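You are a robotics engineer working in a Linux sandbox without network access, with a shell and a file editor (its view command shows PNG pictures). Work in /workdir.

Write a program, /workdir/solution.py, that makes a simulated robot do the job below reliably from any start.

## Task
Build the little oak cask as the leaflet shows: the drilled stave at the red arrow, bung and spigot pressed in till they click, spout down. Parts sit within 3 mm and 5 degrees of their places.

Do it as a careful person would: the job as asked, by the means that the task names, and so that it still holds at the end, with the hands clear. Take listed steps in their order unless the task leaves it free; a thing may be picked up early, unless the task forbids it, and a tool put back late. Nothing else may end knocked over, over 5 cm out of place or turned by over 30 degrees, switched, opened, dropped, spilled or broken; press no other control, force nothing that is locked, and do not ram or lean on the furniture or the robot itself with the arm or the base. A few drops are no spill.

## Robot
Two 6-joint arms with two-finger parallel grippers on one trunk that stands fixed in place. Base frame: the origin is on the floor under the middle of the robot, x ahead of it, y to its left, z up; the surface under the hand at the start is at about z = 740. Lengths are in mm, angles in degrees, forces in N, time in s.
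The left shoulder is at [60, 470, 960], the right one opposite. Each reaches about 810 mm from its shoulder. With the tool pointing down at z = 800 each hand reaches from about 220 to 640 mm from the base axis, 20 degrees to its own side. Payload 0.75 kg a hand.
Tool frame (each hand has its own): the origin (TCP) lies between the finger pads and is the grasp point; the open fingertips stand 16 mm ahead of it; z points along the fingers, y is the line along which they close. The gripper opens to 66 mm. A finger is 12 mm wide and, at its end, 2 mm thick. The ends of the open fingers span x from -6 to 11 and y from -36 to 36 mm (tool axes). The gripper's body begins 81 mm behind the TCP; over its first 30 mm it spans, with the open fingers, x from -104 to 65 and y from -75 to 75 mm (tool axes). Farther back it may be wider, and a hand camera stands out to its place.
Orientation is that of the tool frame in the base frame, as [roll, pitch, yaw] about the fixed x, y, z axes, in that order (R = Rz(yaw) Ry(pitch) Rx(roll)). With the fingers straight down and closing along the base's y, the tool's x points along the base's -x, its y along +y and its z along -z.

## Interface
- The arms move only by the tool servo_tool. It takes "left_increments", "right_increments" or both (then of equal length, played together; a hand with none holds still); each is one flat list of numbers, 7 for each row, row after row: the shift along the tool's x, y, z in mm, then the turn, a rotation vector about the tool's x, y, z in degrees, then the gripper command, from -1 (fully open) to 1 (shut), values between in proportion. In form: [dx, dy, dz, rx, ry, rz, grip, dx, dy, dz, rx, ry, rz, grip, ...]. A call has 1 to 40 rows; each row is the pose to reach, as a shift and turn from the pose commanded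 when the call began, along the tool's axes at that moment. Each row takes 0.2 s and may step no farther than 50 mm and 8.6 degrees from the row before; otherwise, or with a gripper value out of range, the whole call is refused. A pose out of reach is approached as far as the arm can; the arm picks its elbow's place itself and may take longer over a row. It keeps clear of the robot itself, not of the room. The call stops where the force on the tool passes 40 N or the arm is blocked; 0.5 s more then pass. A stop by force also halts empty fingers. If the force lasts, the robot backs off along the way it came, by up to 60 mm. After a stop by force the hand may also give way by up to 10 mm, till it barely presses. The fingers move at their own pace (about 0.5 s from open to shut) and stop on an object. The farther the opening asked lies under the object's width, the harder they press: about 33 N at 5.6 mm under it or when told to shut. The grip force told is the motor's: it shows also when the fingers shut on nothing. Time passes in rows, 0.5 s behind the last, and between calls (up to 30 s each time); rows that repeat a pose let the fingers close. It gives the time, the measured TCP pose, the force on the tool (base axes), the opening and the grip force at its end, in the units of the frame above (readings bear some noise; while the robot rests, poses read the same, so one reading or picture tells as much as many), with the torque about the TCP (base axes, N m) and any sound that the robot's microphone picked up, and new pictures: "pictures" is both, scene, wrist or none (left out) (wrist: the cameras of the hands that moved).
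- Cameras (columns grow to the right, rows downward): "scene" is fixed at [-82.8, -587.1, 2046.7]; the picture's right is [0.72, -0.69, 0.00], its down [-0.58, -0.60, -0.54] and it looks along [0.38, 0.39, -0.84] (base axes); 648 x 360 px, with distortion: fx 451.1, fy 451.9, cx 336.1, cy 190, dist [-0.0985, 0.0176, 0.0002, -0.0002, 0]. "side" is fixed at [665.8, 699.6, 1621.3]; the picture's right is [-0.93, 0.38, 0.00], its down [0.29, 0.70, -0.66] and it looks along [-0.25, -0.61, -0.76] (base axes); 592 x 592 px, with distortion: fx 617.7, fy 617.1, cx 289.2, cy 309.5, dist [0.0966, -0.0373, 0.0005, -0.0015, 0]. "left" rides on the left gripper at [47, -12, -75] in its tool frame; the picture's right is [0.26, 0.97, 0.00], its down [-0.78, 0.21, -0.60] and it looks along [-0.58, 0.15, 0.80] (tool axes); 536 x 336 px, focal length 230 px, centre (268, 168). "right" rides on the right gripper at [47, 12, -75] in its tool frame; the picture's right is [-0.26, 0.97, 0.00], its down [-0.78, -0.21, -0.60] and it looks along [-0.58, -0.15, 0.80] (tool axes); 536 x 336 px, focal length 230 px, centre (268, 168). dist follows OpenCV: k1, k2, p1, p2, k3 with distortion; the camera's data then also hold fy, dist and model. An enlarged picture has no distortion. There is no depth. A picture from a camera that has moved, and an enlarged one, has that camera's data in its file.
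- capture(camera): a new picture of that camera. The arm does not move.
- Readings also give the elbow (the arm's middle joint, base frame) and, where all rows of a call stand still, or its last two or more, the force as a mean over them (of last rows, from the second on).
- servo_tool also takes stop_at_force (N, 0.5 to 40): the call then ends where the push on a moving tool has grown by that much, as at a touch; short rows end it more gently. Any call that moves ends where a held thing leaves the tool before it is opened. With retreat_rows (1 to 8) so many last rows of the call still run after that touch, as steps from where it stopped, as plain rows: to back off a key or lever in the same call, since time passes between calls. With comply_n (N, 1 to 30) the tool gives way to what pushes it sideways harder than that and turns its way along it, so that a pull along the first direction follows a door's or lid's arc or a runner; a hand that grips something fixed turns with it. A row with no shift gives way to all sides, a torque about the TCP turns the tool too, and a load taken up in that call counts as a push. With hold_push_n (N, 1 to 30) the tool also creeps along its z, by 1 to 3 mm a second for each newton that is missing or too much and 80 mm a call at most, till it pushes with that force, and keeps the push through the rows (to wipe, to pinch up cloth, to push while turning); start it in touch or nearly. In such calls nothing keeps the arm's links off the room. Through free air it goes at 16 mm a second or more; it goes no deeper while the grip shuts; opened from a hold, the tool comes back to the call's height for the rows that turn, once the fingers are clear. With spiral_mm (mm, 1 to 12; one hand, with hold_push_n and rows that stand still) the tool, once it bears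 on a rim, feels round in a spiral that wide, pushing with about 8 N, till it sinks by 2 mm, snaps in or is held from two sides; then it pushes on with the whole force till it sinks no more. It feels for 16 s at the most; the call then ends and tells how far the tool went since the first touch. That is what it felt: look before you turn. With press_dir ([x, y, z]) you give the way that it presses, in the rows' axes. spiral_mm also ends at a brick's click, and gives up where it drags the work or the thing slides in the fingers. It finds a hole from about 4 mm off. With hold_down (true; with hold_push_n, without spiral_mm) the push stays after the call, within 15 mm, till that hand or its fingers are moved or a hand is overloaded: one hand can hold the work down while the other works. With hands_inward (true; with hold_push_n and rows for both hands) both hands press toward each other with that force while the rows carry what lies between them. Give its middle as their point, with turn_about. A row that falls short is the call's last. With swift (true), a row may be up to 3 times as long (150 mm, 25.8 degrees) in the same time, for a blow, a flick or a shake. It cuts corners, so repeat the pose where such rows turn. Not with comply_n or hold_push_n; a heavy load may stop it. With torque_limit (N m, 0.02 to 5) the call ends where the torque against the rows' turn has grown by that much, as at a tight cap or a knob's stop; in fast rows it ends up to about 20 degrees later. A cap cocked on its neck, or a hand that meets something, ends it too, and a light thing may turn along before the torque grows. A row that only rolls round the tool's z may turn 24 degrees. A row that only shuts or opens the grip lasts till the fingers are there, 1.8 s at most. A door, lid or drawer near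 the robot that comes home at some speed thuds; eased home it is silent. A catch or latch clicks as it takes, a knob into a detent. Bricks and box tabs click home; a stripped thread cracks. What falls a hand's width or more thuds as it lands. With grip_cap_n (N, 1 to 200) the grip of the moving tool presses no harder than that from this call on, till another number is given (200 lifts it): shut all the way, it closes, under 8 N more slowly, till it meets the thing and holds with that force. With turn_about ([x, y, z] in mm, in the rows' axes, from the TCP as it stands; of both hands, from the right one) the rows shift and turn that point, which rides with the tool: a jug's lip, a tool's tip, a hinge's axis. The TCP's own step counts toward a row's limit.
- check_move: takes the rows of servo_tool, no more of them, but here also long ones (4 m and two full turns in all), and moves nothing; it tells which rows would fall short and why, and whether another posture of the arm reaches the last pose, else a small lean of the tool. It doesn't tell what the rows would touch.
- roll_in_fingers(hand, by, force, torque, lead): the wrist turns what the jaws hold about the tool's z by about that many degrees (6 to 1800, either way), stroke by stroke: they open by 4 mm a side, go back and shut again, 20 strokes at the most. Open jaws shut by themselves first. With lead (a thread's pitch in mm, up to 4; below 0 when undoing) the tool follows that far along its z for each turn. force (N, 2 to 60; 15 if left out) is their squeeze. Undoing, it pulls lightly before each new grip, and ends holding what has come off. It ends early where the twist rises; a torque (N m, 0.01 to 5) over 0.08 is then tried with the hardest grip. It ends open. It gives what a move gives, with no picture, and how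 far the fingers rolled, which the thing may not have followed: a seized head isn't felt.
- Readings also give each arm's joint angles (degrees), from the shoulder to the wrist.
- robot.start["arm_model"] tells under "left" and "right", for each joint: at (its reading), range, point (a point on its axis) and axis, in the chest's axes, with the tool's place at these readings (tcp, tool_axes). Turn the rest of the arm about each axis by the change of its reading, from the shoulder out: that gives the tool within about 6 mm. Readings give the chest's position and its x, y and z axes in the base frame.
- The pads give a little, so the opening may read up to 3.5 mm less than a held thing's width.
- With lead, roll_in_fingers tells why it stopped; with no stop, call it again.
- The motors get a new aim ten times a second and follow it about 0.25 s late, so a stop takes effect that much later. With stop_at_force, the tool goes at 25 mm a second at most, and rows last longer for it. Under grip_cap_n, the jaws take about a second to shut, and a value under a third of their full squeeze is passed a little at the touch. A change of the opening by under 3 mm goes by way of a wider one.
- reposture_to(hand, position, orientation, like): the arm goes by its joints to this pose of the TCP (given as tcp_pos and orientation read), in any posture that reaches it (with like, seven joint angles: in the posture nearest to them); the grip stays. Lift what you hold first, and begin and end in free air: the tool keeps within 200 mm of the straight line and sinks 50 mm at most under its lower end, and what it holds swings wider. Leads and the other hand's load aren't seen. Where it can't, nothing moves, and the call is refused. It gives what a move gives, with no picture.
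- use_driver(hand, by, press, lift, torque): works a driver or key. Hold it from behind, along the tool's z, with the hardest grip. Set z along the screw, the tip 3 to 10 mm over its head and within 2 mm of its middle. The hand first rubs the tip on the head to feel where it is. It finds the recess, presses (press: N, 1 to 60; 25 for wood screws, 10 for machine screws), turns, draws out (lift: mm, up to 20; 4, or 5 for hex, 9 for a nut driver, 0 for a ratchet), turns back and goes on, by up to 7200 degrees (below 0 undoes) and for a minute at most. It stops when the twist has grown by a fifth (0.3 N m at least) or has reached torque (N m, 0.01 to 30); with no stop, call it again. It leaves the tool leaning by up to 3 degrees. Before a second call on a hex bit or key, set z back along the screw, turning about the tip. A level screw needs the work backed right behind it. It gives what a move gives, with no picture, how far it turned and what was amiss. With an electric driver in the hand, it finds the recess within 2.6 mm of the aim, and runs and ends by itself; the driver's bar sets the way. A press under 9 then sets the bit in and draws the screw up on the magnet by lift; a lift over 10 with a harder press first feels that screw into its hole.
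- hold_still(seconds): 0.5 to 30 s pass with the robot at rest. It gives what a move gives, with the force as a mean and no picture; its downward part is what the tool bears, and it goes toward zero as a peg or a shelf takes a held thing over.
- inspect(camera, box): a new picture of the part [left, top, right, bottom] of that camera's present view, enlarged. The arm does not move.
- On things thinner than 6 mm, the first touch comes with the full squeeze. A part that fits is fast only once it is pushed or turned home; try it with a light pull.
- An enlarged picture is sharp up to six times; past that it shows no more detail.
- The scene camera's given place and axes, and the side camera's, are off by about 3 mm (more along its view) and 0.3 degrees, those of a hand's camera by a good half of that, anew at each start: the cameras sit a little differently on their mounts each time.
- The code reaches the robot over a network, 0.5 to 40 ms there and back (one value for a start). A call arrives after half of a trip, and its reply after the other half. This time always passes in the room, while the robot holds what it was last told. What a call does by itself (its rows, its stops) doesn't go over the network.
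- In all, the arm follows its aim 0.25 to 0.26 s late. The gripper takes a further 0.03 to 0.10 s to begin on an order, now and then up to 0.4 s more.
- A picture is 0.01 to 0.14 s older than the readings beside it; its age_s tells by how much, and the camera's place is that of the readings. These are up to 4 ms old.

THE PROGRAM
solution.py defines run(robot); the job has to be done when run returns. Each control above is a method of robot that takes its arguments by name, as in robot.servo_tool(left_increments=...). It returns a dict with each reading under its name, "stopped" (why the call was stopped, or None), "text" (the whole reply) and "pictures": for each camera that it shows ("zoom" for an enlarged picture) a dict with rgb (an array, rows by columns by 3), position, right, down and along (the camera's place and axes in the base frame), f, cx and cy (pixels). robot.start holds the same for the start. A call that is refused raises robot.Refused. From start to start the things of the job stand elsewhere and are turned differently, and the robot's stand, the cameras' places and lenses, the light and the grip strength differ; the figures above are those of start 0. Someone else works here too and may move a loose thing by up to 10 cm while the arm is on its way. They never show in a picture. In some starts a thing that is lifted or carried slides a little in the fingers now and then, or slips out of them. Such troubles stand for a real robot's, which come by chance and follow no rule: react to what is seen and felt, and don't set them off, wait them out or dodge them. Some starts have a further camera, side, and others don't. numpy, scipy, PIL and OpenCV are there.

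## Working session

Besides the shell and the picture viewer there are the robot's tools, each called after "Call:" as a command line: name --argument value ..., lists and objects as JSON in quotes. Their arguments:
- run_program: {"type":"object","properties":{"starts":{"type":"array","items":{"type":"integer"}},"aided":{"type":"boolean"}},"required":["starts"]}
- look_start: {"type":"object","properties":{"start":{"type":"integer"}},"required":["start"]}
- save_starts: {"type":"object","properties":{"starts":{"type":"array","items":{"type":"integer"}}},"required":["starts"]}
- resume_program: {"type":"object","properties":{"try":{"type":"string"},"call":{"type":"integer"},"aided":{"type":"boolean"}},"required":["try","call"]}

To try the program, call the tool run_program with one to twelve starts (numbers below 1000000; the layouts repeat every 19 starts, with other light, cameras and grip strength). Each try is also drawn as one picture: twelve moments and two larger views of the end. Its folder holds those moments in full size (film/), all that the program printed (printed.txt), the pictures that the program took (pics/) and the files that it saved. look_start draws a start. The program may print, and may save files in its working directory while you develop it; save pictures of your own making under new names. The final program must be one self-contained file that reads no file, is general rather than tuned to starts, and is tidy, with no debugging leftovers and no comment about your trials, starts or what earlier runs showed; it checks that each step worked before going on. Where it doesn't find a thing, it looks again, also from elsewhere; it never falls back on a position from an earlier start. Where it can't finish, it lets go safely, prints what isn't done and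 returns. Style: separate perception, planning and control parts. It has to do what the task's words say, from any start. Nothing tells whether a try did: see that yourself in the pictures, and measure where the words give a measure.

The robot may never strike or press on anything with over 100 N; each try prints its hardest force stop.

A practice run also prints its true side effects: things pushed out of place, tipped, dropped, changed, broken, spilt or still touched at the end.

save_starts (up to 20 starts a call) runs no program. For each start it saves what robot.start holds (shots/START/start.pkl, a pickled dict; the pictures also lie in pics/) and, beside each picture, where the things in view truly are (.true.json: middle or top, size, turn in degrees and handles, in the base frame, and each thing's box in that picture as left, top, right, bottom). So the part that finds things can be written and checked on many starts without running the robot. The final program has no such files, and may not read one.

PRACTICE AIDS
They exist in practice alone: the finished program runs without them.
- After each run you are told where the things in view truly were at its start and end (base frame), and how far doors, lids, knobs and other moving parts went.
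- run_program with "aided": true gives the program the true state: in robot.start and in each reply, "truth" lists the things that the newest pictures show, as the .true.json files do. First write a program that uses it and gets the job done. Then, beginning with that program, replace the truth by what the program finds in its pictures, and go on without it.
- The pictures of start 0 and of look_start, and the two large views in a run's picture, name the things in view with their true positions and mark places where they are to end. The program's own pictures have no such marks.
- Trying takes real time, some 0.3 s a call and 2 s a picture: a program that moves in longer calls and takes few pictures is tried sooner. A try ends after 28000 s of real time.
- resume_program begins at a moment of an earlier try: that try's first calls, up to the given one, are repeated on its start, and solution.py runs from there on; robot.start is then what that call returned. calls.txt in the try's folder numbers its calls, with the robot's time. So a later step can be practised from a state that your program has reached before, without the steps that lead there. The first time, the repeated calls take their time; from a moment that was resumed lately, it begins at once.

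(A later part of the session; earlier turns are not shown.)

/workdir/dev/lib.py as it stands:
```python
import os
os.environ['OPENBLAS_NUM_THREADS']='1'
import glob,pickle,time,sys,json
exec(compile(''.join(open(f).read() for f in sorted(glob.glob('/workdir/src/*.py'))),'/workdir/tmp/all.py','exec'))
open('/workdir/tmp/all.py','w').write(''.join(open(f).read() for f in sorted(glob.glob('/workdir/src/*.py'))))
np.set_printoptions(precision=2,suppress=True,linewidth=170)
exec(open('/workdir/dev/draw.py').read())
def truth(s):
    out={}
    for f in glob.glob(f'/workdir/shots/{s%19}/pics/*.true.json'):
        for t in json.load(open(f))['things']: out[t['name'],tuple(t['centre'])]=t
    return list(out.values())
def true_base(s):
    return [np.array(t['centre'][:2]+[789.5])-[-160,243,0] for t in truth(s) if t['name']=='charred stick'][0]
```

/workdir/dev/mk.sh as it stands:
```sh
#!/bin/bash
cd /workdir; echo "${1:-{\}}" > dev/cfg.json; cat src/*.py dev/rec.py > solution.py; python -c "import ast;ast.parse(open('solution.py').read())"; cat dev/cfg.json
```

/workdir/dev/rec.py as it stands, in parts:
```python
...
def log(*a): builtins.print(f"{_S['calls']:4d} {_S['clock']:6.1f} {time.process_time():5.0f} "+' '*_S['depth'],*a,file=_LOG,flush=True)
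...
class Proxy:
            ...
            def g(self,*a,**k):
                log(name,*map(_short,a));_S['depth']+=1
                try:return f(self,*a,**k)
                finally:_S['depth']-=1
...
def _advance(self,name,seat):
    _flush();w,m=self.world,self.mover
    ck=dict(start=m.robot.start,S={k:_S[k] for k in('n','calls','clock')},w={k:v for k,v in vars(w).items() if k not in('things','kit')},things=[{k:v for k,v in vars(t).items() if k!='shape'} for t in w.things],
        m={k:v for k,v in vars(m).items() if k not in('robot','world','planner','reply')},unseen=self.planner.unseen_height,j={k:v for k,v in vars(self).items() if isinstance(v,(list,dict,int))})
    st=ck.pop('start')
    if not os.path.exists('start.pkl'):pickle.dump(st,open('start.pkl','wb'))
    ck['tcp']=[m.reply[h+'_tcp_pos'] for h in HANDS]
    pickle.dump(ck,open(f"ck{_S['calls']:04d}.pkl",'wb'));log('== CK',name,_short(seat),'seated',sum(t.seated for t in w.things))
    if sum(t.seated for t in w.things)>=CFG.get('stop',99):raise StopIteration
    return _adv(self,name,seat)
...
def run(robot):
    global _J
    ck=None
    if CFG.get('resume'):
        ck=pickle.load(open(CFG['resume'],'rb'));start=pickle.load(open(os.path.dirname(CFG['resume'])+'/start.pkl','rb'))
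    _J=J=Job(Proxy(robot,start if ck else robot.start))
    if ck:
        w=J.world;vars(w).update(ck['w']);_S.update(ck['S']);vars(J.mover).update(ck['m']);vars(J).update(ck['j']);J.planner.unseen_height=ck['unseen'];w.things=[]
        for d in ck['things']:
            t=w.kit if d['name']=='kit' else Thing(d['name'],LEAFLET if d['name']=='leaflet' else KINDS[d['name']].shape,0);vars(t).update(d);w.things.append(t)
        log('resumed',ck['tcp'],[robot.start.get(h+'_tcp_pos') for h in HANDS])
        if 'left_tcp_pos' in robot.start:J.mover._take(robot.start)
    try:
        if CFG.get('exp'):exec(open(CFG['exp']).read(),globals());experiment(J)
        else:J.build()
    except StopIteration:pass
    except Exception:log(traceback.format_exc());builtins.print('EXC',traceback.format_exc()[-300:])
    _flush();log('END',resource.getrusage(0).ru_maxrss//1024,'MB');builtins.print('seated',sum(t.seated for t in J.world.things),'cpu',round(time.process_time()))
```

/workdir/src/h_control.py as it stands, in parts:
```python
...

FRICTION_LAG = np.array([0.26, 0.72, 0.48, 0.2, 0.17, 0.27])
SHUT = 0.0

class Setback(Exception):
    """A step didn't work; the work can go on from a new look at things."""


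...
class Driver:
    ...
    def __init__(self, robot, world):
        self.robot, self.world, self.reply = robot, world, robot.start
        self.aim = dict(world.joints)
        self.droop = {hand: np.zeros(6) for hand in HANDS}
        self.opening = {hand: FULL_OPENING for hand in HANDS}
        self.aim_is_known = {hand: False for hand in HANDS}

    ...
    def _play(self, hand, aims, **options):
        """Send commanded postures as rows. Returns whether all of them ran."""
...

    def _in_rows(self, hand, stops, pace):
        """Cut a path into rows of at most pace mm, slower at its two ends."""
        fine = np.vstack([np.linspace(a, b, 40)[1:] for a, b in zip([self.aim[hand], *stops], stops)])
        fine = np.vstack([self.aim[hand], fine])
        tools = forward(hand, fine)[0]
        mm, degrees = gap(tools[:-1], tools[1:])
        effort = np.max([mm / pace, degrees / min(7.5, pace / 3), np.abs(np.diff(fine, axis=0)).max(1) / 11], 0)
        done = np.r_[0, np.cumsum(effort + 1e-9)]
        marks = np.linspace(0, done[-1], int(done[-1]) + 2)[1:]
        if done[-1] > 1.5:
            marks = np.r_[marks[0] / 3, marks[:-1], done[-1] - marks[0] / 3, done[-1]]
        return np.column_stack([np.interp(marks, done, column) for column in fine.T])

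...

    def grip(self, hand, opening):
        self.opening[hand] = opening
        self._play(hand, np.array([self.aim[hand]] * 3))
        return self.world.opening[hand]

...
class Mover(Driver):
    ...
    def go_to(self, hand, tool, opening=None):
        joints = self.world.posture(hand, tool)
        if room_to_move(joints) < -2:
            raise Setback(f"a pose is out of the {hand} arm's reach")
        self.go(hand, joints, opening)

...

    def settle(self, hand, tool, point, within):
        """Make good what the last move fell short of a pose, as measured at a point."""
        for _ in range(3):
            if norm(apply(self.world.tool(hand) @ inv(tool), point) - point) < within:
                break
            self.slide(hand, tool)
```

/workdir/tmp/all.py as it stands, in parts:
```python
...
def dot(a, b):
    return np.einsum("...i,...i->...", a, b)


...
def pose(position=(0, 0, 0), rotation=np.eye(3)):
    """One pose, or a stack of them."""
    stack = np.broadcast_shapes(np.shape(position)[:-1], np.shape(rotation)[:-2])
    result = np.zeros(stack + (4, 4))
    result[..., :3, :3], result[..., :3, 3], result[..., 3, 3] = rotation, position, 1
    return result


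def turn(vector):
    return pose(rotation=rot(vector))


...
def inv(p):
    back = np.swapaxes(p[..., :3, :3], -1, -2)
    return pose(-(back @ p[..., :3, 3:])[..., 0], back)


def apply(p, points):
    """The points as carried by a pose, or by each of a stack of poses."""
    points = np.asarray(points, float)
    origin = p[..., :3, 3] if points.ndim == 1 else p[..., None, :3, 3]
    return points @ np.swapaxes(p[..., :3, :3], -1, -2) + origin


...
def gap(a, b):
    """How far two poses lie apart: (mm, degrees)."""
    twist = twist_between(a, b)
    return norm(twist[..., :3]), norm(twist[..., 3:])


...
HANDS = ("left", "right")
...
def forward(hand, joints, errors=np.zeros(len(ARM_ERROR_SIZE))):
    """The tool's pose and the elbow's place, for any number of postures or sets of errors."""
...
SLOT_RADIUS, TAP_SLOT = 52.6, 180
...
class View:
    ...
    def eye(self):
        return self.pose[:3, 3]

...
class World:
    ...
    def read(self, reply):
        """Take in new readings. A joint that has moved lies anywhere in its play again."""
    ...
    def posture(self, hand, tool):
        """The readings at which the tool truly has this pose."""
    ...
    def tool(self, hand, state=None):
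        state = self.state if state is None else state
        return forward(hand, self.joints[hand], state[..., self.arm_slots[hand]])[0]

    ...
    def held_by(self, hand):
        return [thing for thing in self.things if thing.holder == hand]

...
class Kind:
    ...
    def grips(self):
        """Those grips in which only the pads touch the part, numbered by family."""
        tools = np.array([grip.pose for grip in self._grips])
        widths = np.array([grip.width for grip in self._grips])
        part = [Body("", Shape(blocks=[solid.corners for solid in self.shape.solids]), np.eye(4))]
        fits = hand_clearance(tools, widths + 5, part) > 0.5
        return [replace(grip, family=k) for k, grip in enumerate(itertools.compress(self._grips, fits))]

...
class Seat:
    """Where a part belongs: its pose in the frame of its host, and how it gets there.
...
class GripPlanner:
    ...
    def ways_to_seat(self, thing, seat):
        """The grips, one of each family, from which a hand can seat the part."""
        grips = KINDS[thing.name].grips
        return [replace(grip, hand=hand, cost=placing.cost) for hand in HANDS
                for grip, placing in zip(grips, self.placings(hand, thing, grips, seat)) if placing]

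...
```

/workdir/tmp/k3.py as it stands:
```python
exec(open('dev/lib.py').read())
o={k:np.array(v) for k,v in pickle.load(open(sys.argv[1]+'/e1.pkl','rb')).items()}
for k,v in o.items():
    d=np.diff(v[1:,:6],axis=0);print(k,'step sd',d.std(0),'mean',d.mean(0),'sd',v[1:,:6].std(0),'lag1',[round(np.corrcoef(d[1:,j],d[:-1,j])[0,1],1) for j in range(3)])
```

```bash
cd /workdir && python tmp/k3.py runs/015_start0 | sed 's/np.float64//g'; tail -4 runs/015_start0/log.txt | cut -c1-1200
```

```text
short step sd [1.26 2.16 1.82 0.14 0.19 0.22] mean [-0.25  0.21 -0.09 -0.01 -0.01 -0.  ] sd [1.31 1.62 1.33 0.09 0.12 0.14] lag1 [(0.2), (-0.4), (-0.2)]
slow step sd [0.77 0.66 1.35 0.17 0.3  0.26] mean [-0.    0.01 -0.21  0.01  0.05  0.01] sd [0.52 0.46 1.14 0.11 0.23 0.14] lag1 [(-0.4), (-0.5), (-0.1)]
big step sd [1.67 1.07 2.73 0.11 0.35 0.23] mean [-0.14 -0.05  0.11  0.   -0.    0.02] sd [1.   1.13 1.62 0.08 0.21 0.16] lag1 [(-0.7), (-0.2), (-0.8)]
stillx5 step sd [2.68 2.11 1.48 0.12 0.1  0.16] mean [-0.21  0.59  0.59 -0.02 -0.    0.01] sd [1.94 2.66 1.38 0.12 0.05 0.12] lag1 [(-0.5), (0.2), (-0.1)]
stopf step sd [2.04 2.12 2.29 0.15 0.26 0.23] mean [-0.12 -0.17 -0.27  0.01 -0.02 -0.01] sd [1.57 1.71 1.7  0.09 0.14 0.16] lag1 [(-0.1), (-0.2), (-0.4)]
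chest axes: [[1.0, 0.0, 0.0], [0.0, 1.0, 0.0], [0.0, 0.0, 1.0]]
 288  544.2     4  {'stopped': None, 'clock': 544.2, 'left_tcp_pos': [460.6, -22.8, 956.9], 'left_orientation': [177.7, 58.2, 91.4], 'left_force': [-0.5, 0.5, 1.3], 'left_wrist_torque': [-0.02, -0.06, -0.06], 'left_gripper_width': 10.4, 'left_finger_force': 32.9, 'left_joint angles': [39.8, 36.1, 0.0, 74.5, 65.0, 42.6, -87.9], 'left_elbow': [232.5, 326.7, 1165.4], 'right_tcp_pos': [363.4, -41.9, 873.1], 'right_orientation': [-176.6, 28.2, 176.5], 'right_force': [0.7, -0.6, 0.6], 'right_wrist_torque': [0.05, -0.02, -0.04], 'right_gripper_width': 65.6, 'right_finger_force': 0.0, 'right_joint angles': [64.8, 34.6, 0.0, 79.8, -31.5, 61.8, 83.3], 'right_elbow': [153.9, -271.2, 1172.6], "left joints allow a turn about the tool's z of": [80.0, -260.0], 'chest position': [-0.0, 0.2, 959.9], 'chest axes': [[1.0, 0.0, 0.0], [0.0, 1.0, 0.0], [0.0, 0.0, 1.0]]}
 289  544.2     4  {'position': array([443.9,  64.3, 956.1]), 'right': array([ 0.96,  0.19, -0.2 ]), 'down': array([0.18, 0.11, 0.98]), 'along': array([ 0.21, -0.98,  0.07]), 'f': 230.0, 'cx': 268.0, 'cy': 168.0, 'age_s': 0.137}
 289  544.2     4  END 97 MB
```

```bash
cd /workdir && python - <<'E'
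p='src/h_control.py';s=open(p).read()
a=s.index('FRICTION_LAG =');b=s.index('class Setback')
s=s[:a]+'''FRICTION_LAG = np.array([0.26, 0.75, 0.42, 0.2, 0.17, 0.27])
LEAST_STEP = 0.7
SHUT = 0.0


class Lag:
    """A Kalman filter, for each joint, of how far its aim has to lead it: for its load and for its friction."""

    def __init__(self):
        self.state = np.c_[np.zeros(6), FRICTION_LAG]
        self.spread = np.array([np.diag([0.3, 0.25 * size]) ** 2 for size in FRICTION_LAG])

    def lead(self, ways):
        return self.state[:, 0] + ways * self.state[:, 1]

    def learn(self, lead, steps):
        """Take in the lead that is left after these steps; only joints that ran at the end tell anything."""
        travel = min(np.abs(steps.sum(0)[:5]).max(), 40)
        self.spread[:, 0, 0] += 0.04 ** 2 + (travel * np.array([0.001, 0.012, 0.008, 0.012, 0.008, 0.003])) ** 2
        slopes = np.c_[np.ones(6), np.sign(steps[-1])]
        along = (self.spread @ slopes[..., None])[..., 0]
        gain = along / (dot(slopes, along) + 0.13 ** 2)[:, None] * (np.abs(steps[-1]) > 0.4)[:, None]
        self.state += gain * (lead - dot(slopes, self.state))[:, None]
        self.spread -= gain[:, :, None] * along[:, None, :]


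'''+s[b:]
s=s.replace("        self.droop = {hand: np.zeros(6) for hand in HANDS}\n","        self.lag = {hand: Lag() for hand in HANDS}\n")
a=s.index('    def _in_rows');b=s.index('    def grip(')
s=s[:a]+'''    def _in_rows(self, hand, path, leads, pace):
        """The aims, row by row, for a path: before each leg the aim takes its lead, then it goes pace mm a row."""
        joints = self.world.joints[hand]
        stops = np.c_[np.repeat([joints, *path], 2, 0)[:-1], np.repeat([self.aim[hand] - joints, *leads], 2, 0)[1:]]
        fine = np.vstack([stops[:1], *[np.linspace(a, b, 30)[1:] for a, b in zip(stops, stops[1:])]])
        tools = forward(hand, fine[:, :6])[0]
        mm, degrees = gap(tools[:-1], tools[1:])
        effort = np.max([mm / pace, degrees / min(7.2, pace / 3),
                         (np.abs(np.diff(fine, axis=0)) / np.repeat([11, 0.9], 6)).max(1)], 0)
        done = np.r_[0, np.cumsum(effort + 1e-9)]
        marks = np.linspace(0, done[-1], int(done[-1]) + 2)[1:]
        if pace > 6:
            marks = np.r_[marks[:-1], done[-1] - marks[0] * np.array([0.45, 0.15, 0])]
        rows = np.column_stack([np.interp(marks, done, column) for column in fine.T])
        return rows[:, :6] + rows[:, 6:]

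    def follow(self, hand, path, pace=38.0, opening=None, in_touch=False, **options):
        """Lead the readings through these postures. Returns whether the move ran to its end."""
        if opening is not None:
            self.opening[hand] = opening
        path, lag = np.atleast_2d(path), self.lag[hand]
        steps = np.diff(np.vstack([self.world.joints[hand], path]), axis=0)
        ways = np.clip(steps / np.minimum(0.15, 0.1 * np.abs(steps).max(1, keepdims=True) + 1e-6), -1, 1)
        finished = self._play(hand, self._in_rows(hand, path, lag.lead(ways), pace), **options)
        if finished and not in_touch:
            if np.abs(self.world.joints[hand] - path[-1]).max() > 4:
                self.aim_is_known[hand] = False
                return False
            lag.learn(self.aim[hand] - self.world.joints[hand], steps)
        return finished

'''+s[b:]
a=s.index('    def settle(')
s=s[:a]+'''    def land(self, hand, start, tool, pace=3.0, **options):
        """Come to a pose from about a start, with every joint running: one that is to move just a little sticks."""
        first, last = self.world.posture(hand, np.array([start, tool]))
        first = last - np.copysign(np.maximum(np.abs(last - first), LEAST_STEP), last - first)
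        if not (self.follow(hand, first, 10) and self.follow(hand, last, pace, **options)):
            raise Setback(f"the {hand} hand was stopped")
'''
open(p,'w').write(s)
p='dev/rec.py';s=open(p).read()
s=s.replace("m={k:v for k,v in vars(m).items() if k not in('robot','world','planner','reply')}","m={k:v for k,v in vars(m).items() if k not in('robot','world','planner','reply','lag')},lag={h:vars(m.lag[h]) for h in HANDS}")
s=s.replace("        for d in ck['things']:","        for h in ck.get('lag',()):vars(J.mover.lag[h]).update(ck['lag'][h])\n        for d in ck['things']:")
open(p,'w').write(s)
E
cat > tmp/e1.py <<'E'
def experiment(J):
    w,m=J.world,J.mover;h='left';out={};t=w.held_by(h)[0]
    for slot in (180,72):
        seat=Seat(w.kit,turn(slot*Z)@pose(SLOT_RADIUS*X),-Z,-14*Z,14,.5,(0,),14*X)
        G=inv(t.pose)@w.tool(h)
        if slot==72:
            ls=[g for g in J.grips.ways_to_seat(t,seat) if g.hand==h and g.pose[2,3]>100];G=min(ls,key=lambda g:g.cost).pose
        at=lambda a,b=0:seat.at(a+(0 if slot==180 else 60),b)@G
        m.go_to(h,at(50,1))
        for pace in (1.5,3,6):
            E=[]
            for k in range(10):
                m.land(h,at(45,1.3),at(35),pace);T=w.tool(h)@inv(at(35));tip=apply(at(35)@inv(G),seat.tip);E.append(np.r_[apply(T,tip)-tip,w.joints[h]-w.posture(h,at(35))])
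            E=np.array(E);log(slot,pace,'first',E[0,:3],'mean',E[1:,:3].mean(0),'sd',E[1:].std(0))
        log(w.posture(h,at(35))-w.posture(h,at(45,1.3)),m.lag[h].state.T)
        E=[]
        for k in range(6):
            m.land(h,at(45,1.3),at(35),3);q=w.joints[h].copy();a=m.aim[h].copy();a[1]=q[1]+m.lag[h].lead(1)[1]
            m._play(h,a+np.outer(np.linspace(0.1,0.9,6),np.eye(6)[1]));E.append(w.joints[h]-q)
        log(np.array(E))
E
dev/mk.sh '{"resume":"/workdir/runs/013_start0/ck0167.pkl","exp":"/workdir/tmp/e1.py"}'
```

```text
{"resume":"/workdir/runs/013_start0/ck0167.pkl","exp":"/workdir/tmp/e1.py"}
```

Call:
resume_program --try "013_start0" --call 167

```text
start 0: the program ran to its end; ended at 655 s after 158 calls; force stops 0; side effects: cask stave is still touched; picture: runs/016_start0/film.png
truly, at the start (base frame, mm): tap stave middle [447.0, 170.0, 836.0], turned -90.0 degrees; oak stave middle [474.0, 140.0, 776.0], turned -72.0 degrees; oak stave middle [507.0, 350.0, 758.0], turned -176.0 degrees; oak stave middle [672.0, 308.0, 755.0], turned -89.0 degrees; oak stave middle [552.0, 224.0, 836.0], turned -90.0 degrees; oak stave middle [628.0, 254.0, 763.0], turned 154.0 degrees; oak stave middle [639.0, 70.0, 753.0], turned 31.0 degrees; oak stave middle [397.0, 364.0, 756.0], turned 121.0 degrees; oak stave middle [412.0, 404.0, 764.0], turned -169.0 degrees; oak stave middle [460.0, 228.0, 774.0], turned 80.0 degrees; iron hoop middle [566.0, -406.0, 760.0], turned 19.0 degrees; steel hoop middle [359.0, -115.0, 758.0], turned 96.0 degrees; brass hoop middle [355.0, -335.0, 758.0], turned -30.0 degrees; charred stick middle [358.0, 223.0, 813.0], turned -90.0 degrees; cask lid middle [600.0, -199.0, 766.0],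 turned -16.0 degrees; cork bung middle [321.0, 145.0, 764.0], turned -43.0 degrees
truly, at the end (base frame, mm): tap stave middle [532.0, 26.0, 966.0], turned -22.0 degrees; oak stave middle [474.0, 140.0, 776.0], turned -72.0 degrees; oak stave middle [507.0, 350.0, 758.0], turned -176.0 degrees; oak stave middle [673.0, 308.0, 755.0], turned -89.0 degrees; oak stave middle [552.0, 224.0, 836.0], turned -90.0 degrees; oak stave middle [628.0, 254.0, 763.0], turned 154.0 degrees; oak stave middle [639.0, 70.0, 753.0], turned 30.0 degrees; oak stave middle [397.0, 364.0, 756.0], turned 121.0 degrees; oak stave middle [412.0, 405.0, 764.0], turned -169.0 degrees; oak stave middle [460.0, 228.0, 774.0], turned 80.0 degrees; iron hoop middle [566.0, -406.0, 760.0], turned 19.0 degrees; steel hoop middle [359.0, -115.0, 758.0], turned 96.0 degrees; brass hoop middle [355.0, -335.0, 758.0], turned -30.0 degrees; charred stick middle [518.0, -20.0, 835.0], turned -91.0 degrees; cask lid middle [600.0, -199.0, 766.0], turned -16.0 degrees; cork bung middle [321.0, 145.0, 764.0], turned -43.0 degrees
seated 1 cpu 7
```

```bash
cd /workdir && cat runs/016_start0/log.txt | cut -c1-200
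```

```text
 167  311.9     2  resumed [[460.4, -22.1, 906.2], [363.6, -41.2, 876.0]] [[460.6, -22.7, 906.9], [363.1, -41.2, 876.1]]
 188  368.6     3  180 1.5 first [-3.27  1.51 -9.59] mean [-0.35  0.15 -0.51] sd [0.47 0.74 0.88 0.1  0.09 0.2  0.29 0.2  0.32]
 208  409.8     3  180 3 first [ 0.21 -0.77 -0.57] mean [-0.24  0.23 -0.17] sd [0.6  0.58 0.59 0.11 0.12 0.23 0.39 0.22 0.5 ]
 228  445.1     4  180 6 first [-0.9   0.41 -0.58] mean [-0.08  0.61  0.01] sd [0.67 0.45 0.71 0.07 0.11 0.29 0.4  0.21 0.53]
 228  445.1     4  [ 1.34  3.45 -4.33  1.13  1.42 -0.7 ] [[-0.05 -1.3  -0.8  -0.12  0.14 -0.15]
 [ 0.27  0.85  0.61  0.26  0.14  0.4 ]]
 246  481.5     4  [[-0.    1.15 -0.19  0.35  0.02 -0.4 ]
 [ 0.14  1.05 -0.49  0.64  0.29 -0.78]
 [ 0.15  0.93 -0.15 -0.5   0.15  0.55]
 [ 0.04  0.92 -0.46  0.73  0.21 -0.87]
 [ 0.13  1.23 -0.37  0.47  0.24 -0.37]
 [ 0.    0.97 -0.4   0.64  0.26 -0.48]]
 267  543.0     6  72 1.5 first [ 1.24  0.65 -1.92] mean [ 0.32 -0.11  0.06] sd [0.92 0.51 0.63 0.06 0.14 0.2  0.44 0.21 0.38]
 287  584.1     6  72 3 first [-0.63 -1.82  0.03] mean [-0.1   0.27 -0.11] sd [0.7  1.07 0.62 0.09 0.21 0.36 0.35 0.2  0.33]
 307  619.6     6  72 6 first [-0.59  2.08 -1.1 ] mean [ 0.09 -0.35 -0.13] sd [0.66 0.59 0.39 0.07 0.18 0.26 0.35 0.22 0.33]
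 307  619.6     6  [-1.82  2.65 -2.51 -1.17  1.62  0.43] [[ 0.   -1.29 -0.6   0.34  0.27 -0.08]
 [ 0.28  0.82  0.55  0.17  0.14  0.32]]
 325  655.4     7  [[-0.11  1.19 -0.54  0.14  0.12 -0.07]
 [-0.03  0.85 -0.19 -0.13  0.2   0.32]
 [-0.02  1.21 -0.49 -0.47 -0.17  0.41]
 [-0.21  1.19 -0.29  0.4   0.72 -0.39]
 [ 0.03  0.92 -0.07  0.29  0.1  -0.2 ]
 [-0.06  0.89 -0.56 -0.38  0.09  0.62]]
 325  655.4     7  END 123 MB
```

```bash
cd /workdir && ls -la . src dev && wc -l src/*.py && cat dev/mk.sh dev/cfg.json
```

```text
.:
total 164
drwxr-xr-x 10 agent agent   4096 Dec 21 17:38 .
drwxr-xr-x 22 root  root    4096 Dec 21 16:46 ..
drwxr-xr-x  2 agent agent   4096 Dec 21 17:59 dev
drwxr-xr-x  4 agent agent   4096 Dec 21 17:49 old
drwxr-xr-x  2 agent agent   4096 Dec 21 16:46 pics
drwxr-xr-x 34 agent agent   4096 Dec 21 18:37 runs
drwxr-xr-x 21 agent agent   4096 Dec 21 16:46 shots
-rw-r--r--  1 agent agent 121951 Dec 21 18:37 solution.py
drwxr-xr-x  2 agent agent   4096 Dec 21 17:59 src
drwxr-xr-x  3 agent agent   4096 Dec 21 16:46 start0
drwxr-xr-x  2 agent agent   4096 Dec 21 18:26 tmp

dev:
total 132
drwxr-xr-x  2 agent agent 4096 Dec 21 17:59 .
drwxr-xr-x 10 agent agent 4096 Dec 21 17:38 ..
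-rw-r--r--  1 agent agent 3475 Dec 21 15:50 base.py
-rw-r--r--  1 agent agent   76 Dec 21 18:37 cfg.json
-rw-r--r--  1 agent agent 2173 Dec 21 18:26 draw.py
-rw-r--r--  1 agent agent 1461 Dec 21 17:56 fake.py
-rw-r--r--  1 agent agent 1486 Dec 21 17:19 gt.py
-rw-r--r--  1 agent agent 1722 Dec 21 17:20 gt0.pkl
-rw-r--r--  1 agent agent 1722 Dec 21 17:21 gt1.pkl
-rw-r--r--  1 agent agent 1722 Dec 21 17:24 gt13.pkl
-rw-r--r--  1 agent agent 1722 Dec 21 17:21 gt14.pkl
-rw-r--r--  1 agent agent 1722 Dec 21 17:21 gt15.pkl
-rw-r--r--  1 agent agent 1722 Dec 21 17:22 gt16.pkl
-rw-r--r--  1 agent agent 1722 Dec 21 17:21 gt2.pkl
-rw-r--r--  1 agent agent 1722 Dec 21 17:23 gt3.pkl
-rw-r--r--  1 agent agent 1722 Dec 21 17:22 gt4.pkl
-rw-r--r--  1 agent agent 1722 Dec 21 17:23 gt6.pkl
-rw-r--r--  1 agent agent 1722 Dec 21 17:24 gt7.pkl
-rw-r--r--  1 agent agent 1722 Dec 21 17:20 gt9.pkl
-rw-r--r--  1 agent agent 2162 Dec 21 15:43 kin.py
-rw-r--r--  1 agent agent 1610 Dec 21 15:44 kin0.py
-rw-r--r--  1 agent agent 4736 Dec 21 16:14 kitparams.py
-rw-r--r--  1 agent agent   32 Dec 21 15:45 last.sh
-rw-r--r--  1 agent agent  746 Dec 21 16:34 lib.py
-rw-r--r--  1 agent agent 6649 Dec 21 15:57 meas.py
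-rwxr-xr-x  1 agent agent  176 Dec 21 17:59 mk.sh
-rw-r--r--  1 agent agent  594 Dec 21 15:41 mont.py
-rw-r--r--  1 agent agent 1199 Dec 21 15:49 ortho.py
-rw-r--r--  1 agent agent 6511 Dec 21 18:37 rec.py
-rw-r--r--  1 agent agent 2857 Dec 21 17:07 shapefit.py

src:
total 140
drwxr-xr-x  2 agent agent  4096 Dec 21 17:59 .
drwxr-xr-x 10 agent agent  4096 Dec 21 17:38 ..
-rw-r--r--  1 agent agent 10977 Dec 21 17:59 a_geom.py
-rw-r--r--  1 agent agent  4036 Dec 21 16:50 b_arm.py
-rw-r--r--  1 agent agent  7298 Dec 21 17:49 c_kit.py
-rw-r--r--  1 agent agent 11088 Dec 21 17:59 d_vision.py
-rw-r--r--  1 agent agent  9130 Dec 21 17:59 e_world.py
-rw-r--r--  1 agent agent 14639 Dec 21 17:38 f_find.py
-rw-r--r--  1 agent agent  9275 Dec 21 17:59 g1_plan.py
-rw-r--r--  1 agent agent 19784 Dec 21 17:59 g2_grips.py
-rw-r--r--  1 agent agent  8670 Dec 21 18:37 h_control.py
-rw-r--r--  1 agent agent 11409 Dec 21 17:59 i_eyes.py
-rw-r--r--  1 agent agent  5446 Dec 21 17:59 j_skills.py
-rw-r--r--  1 agent agent  3688 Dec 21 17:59 k_job.py
   275 src/a_geom.py
    75 src/b_arm.py
   129 src/c_kit.py
   215 src/d_vision.py
   197 src/e_world.py
   257 src/f_find.py
   170 src/g1_plan.py
   372 src/g2_grips.py
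   179 src/h_control.py
   204 src/i_eyes.py
   114 src/j_skills.py
    88 src/k_job.py
  2275 total
#!/bin/bash
cd /workdir; echo "${1:-{\}}" > dev/cfg.json; cat src/*.py dev/rec.py > solution.py; python -c "import ast;ast.parse(open('solution.py').read())"; cat dev/cfg.json
{"resume":"/workdir/runs/013_start0/ck0167.pkl","exp":"/workdir/tmp/e1.py"}
```

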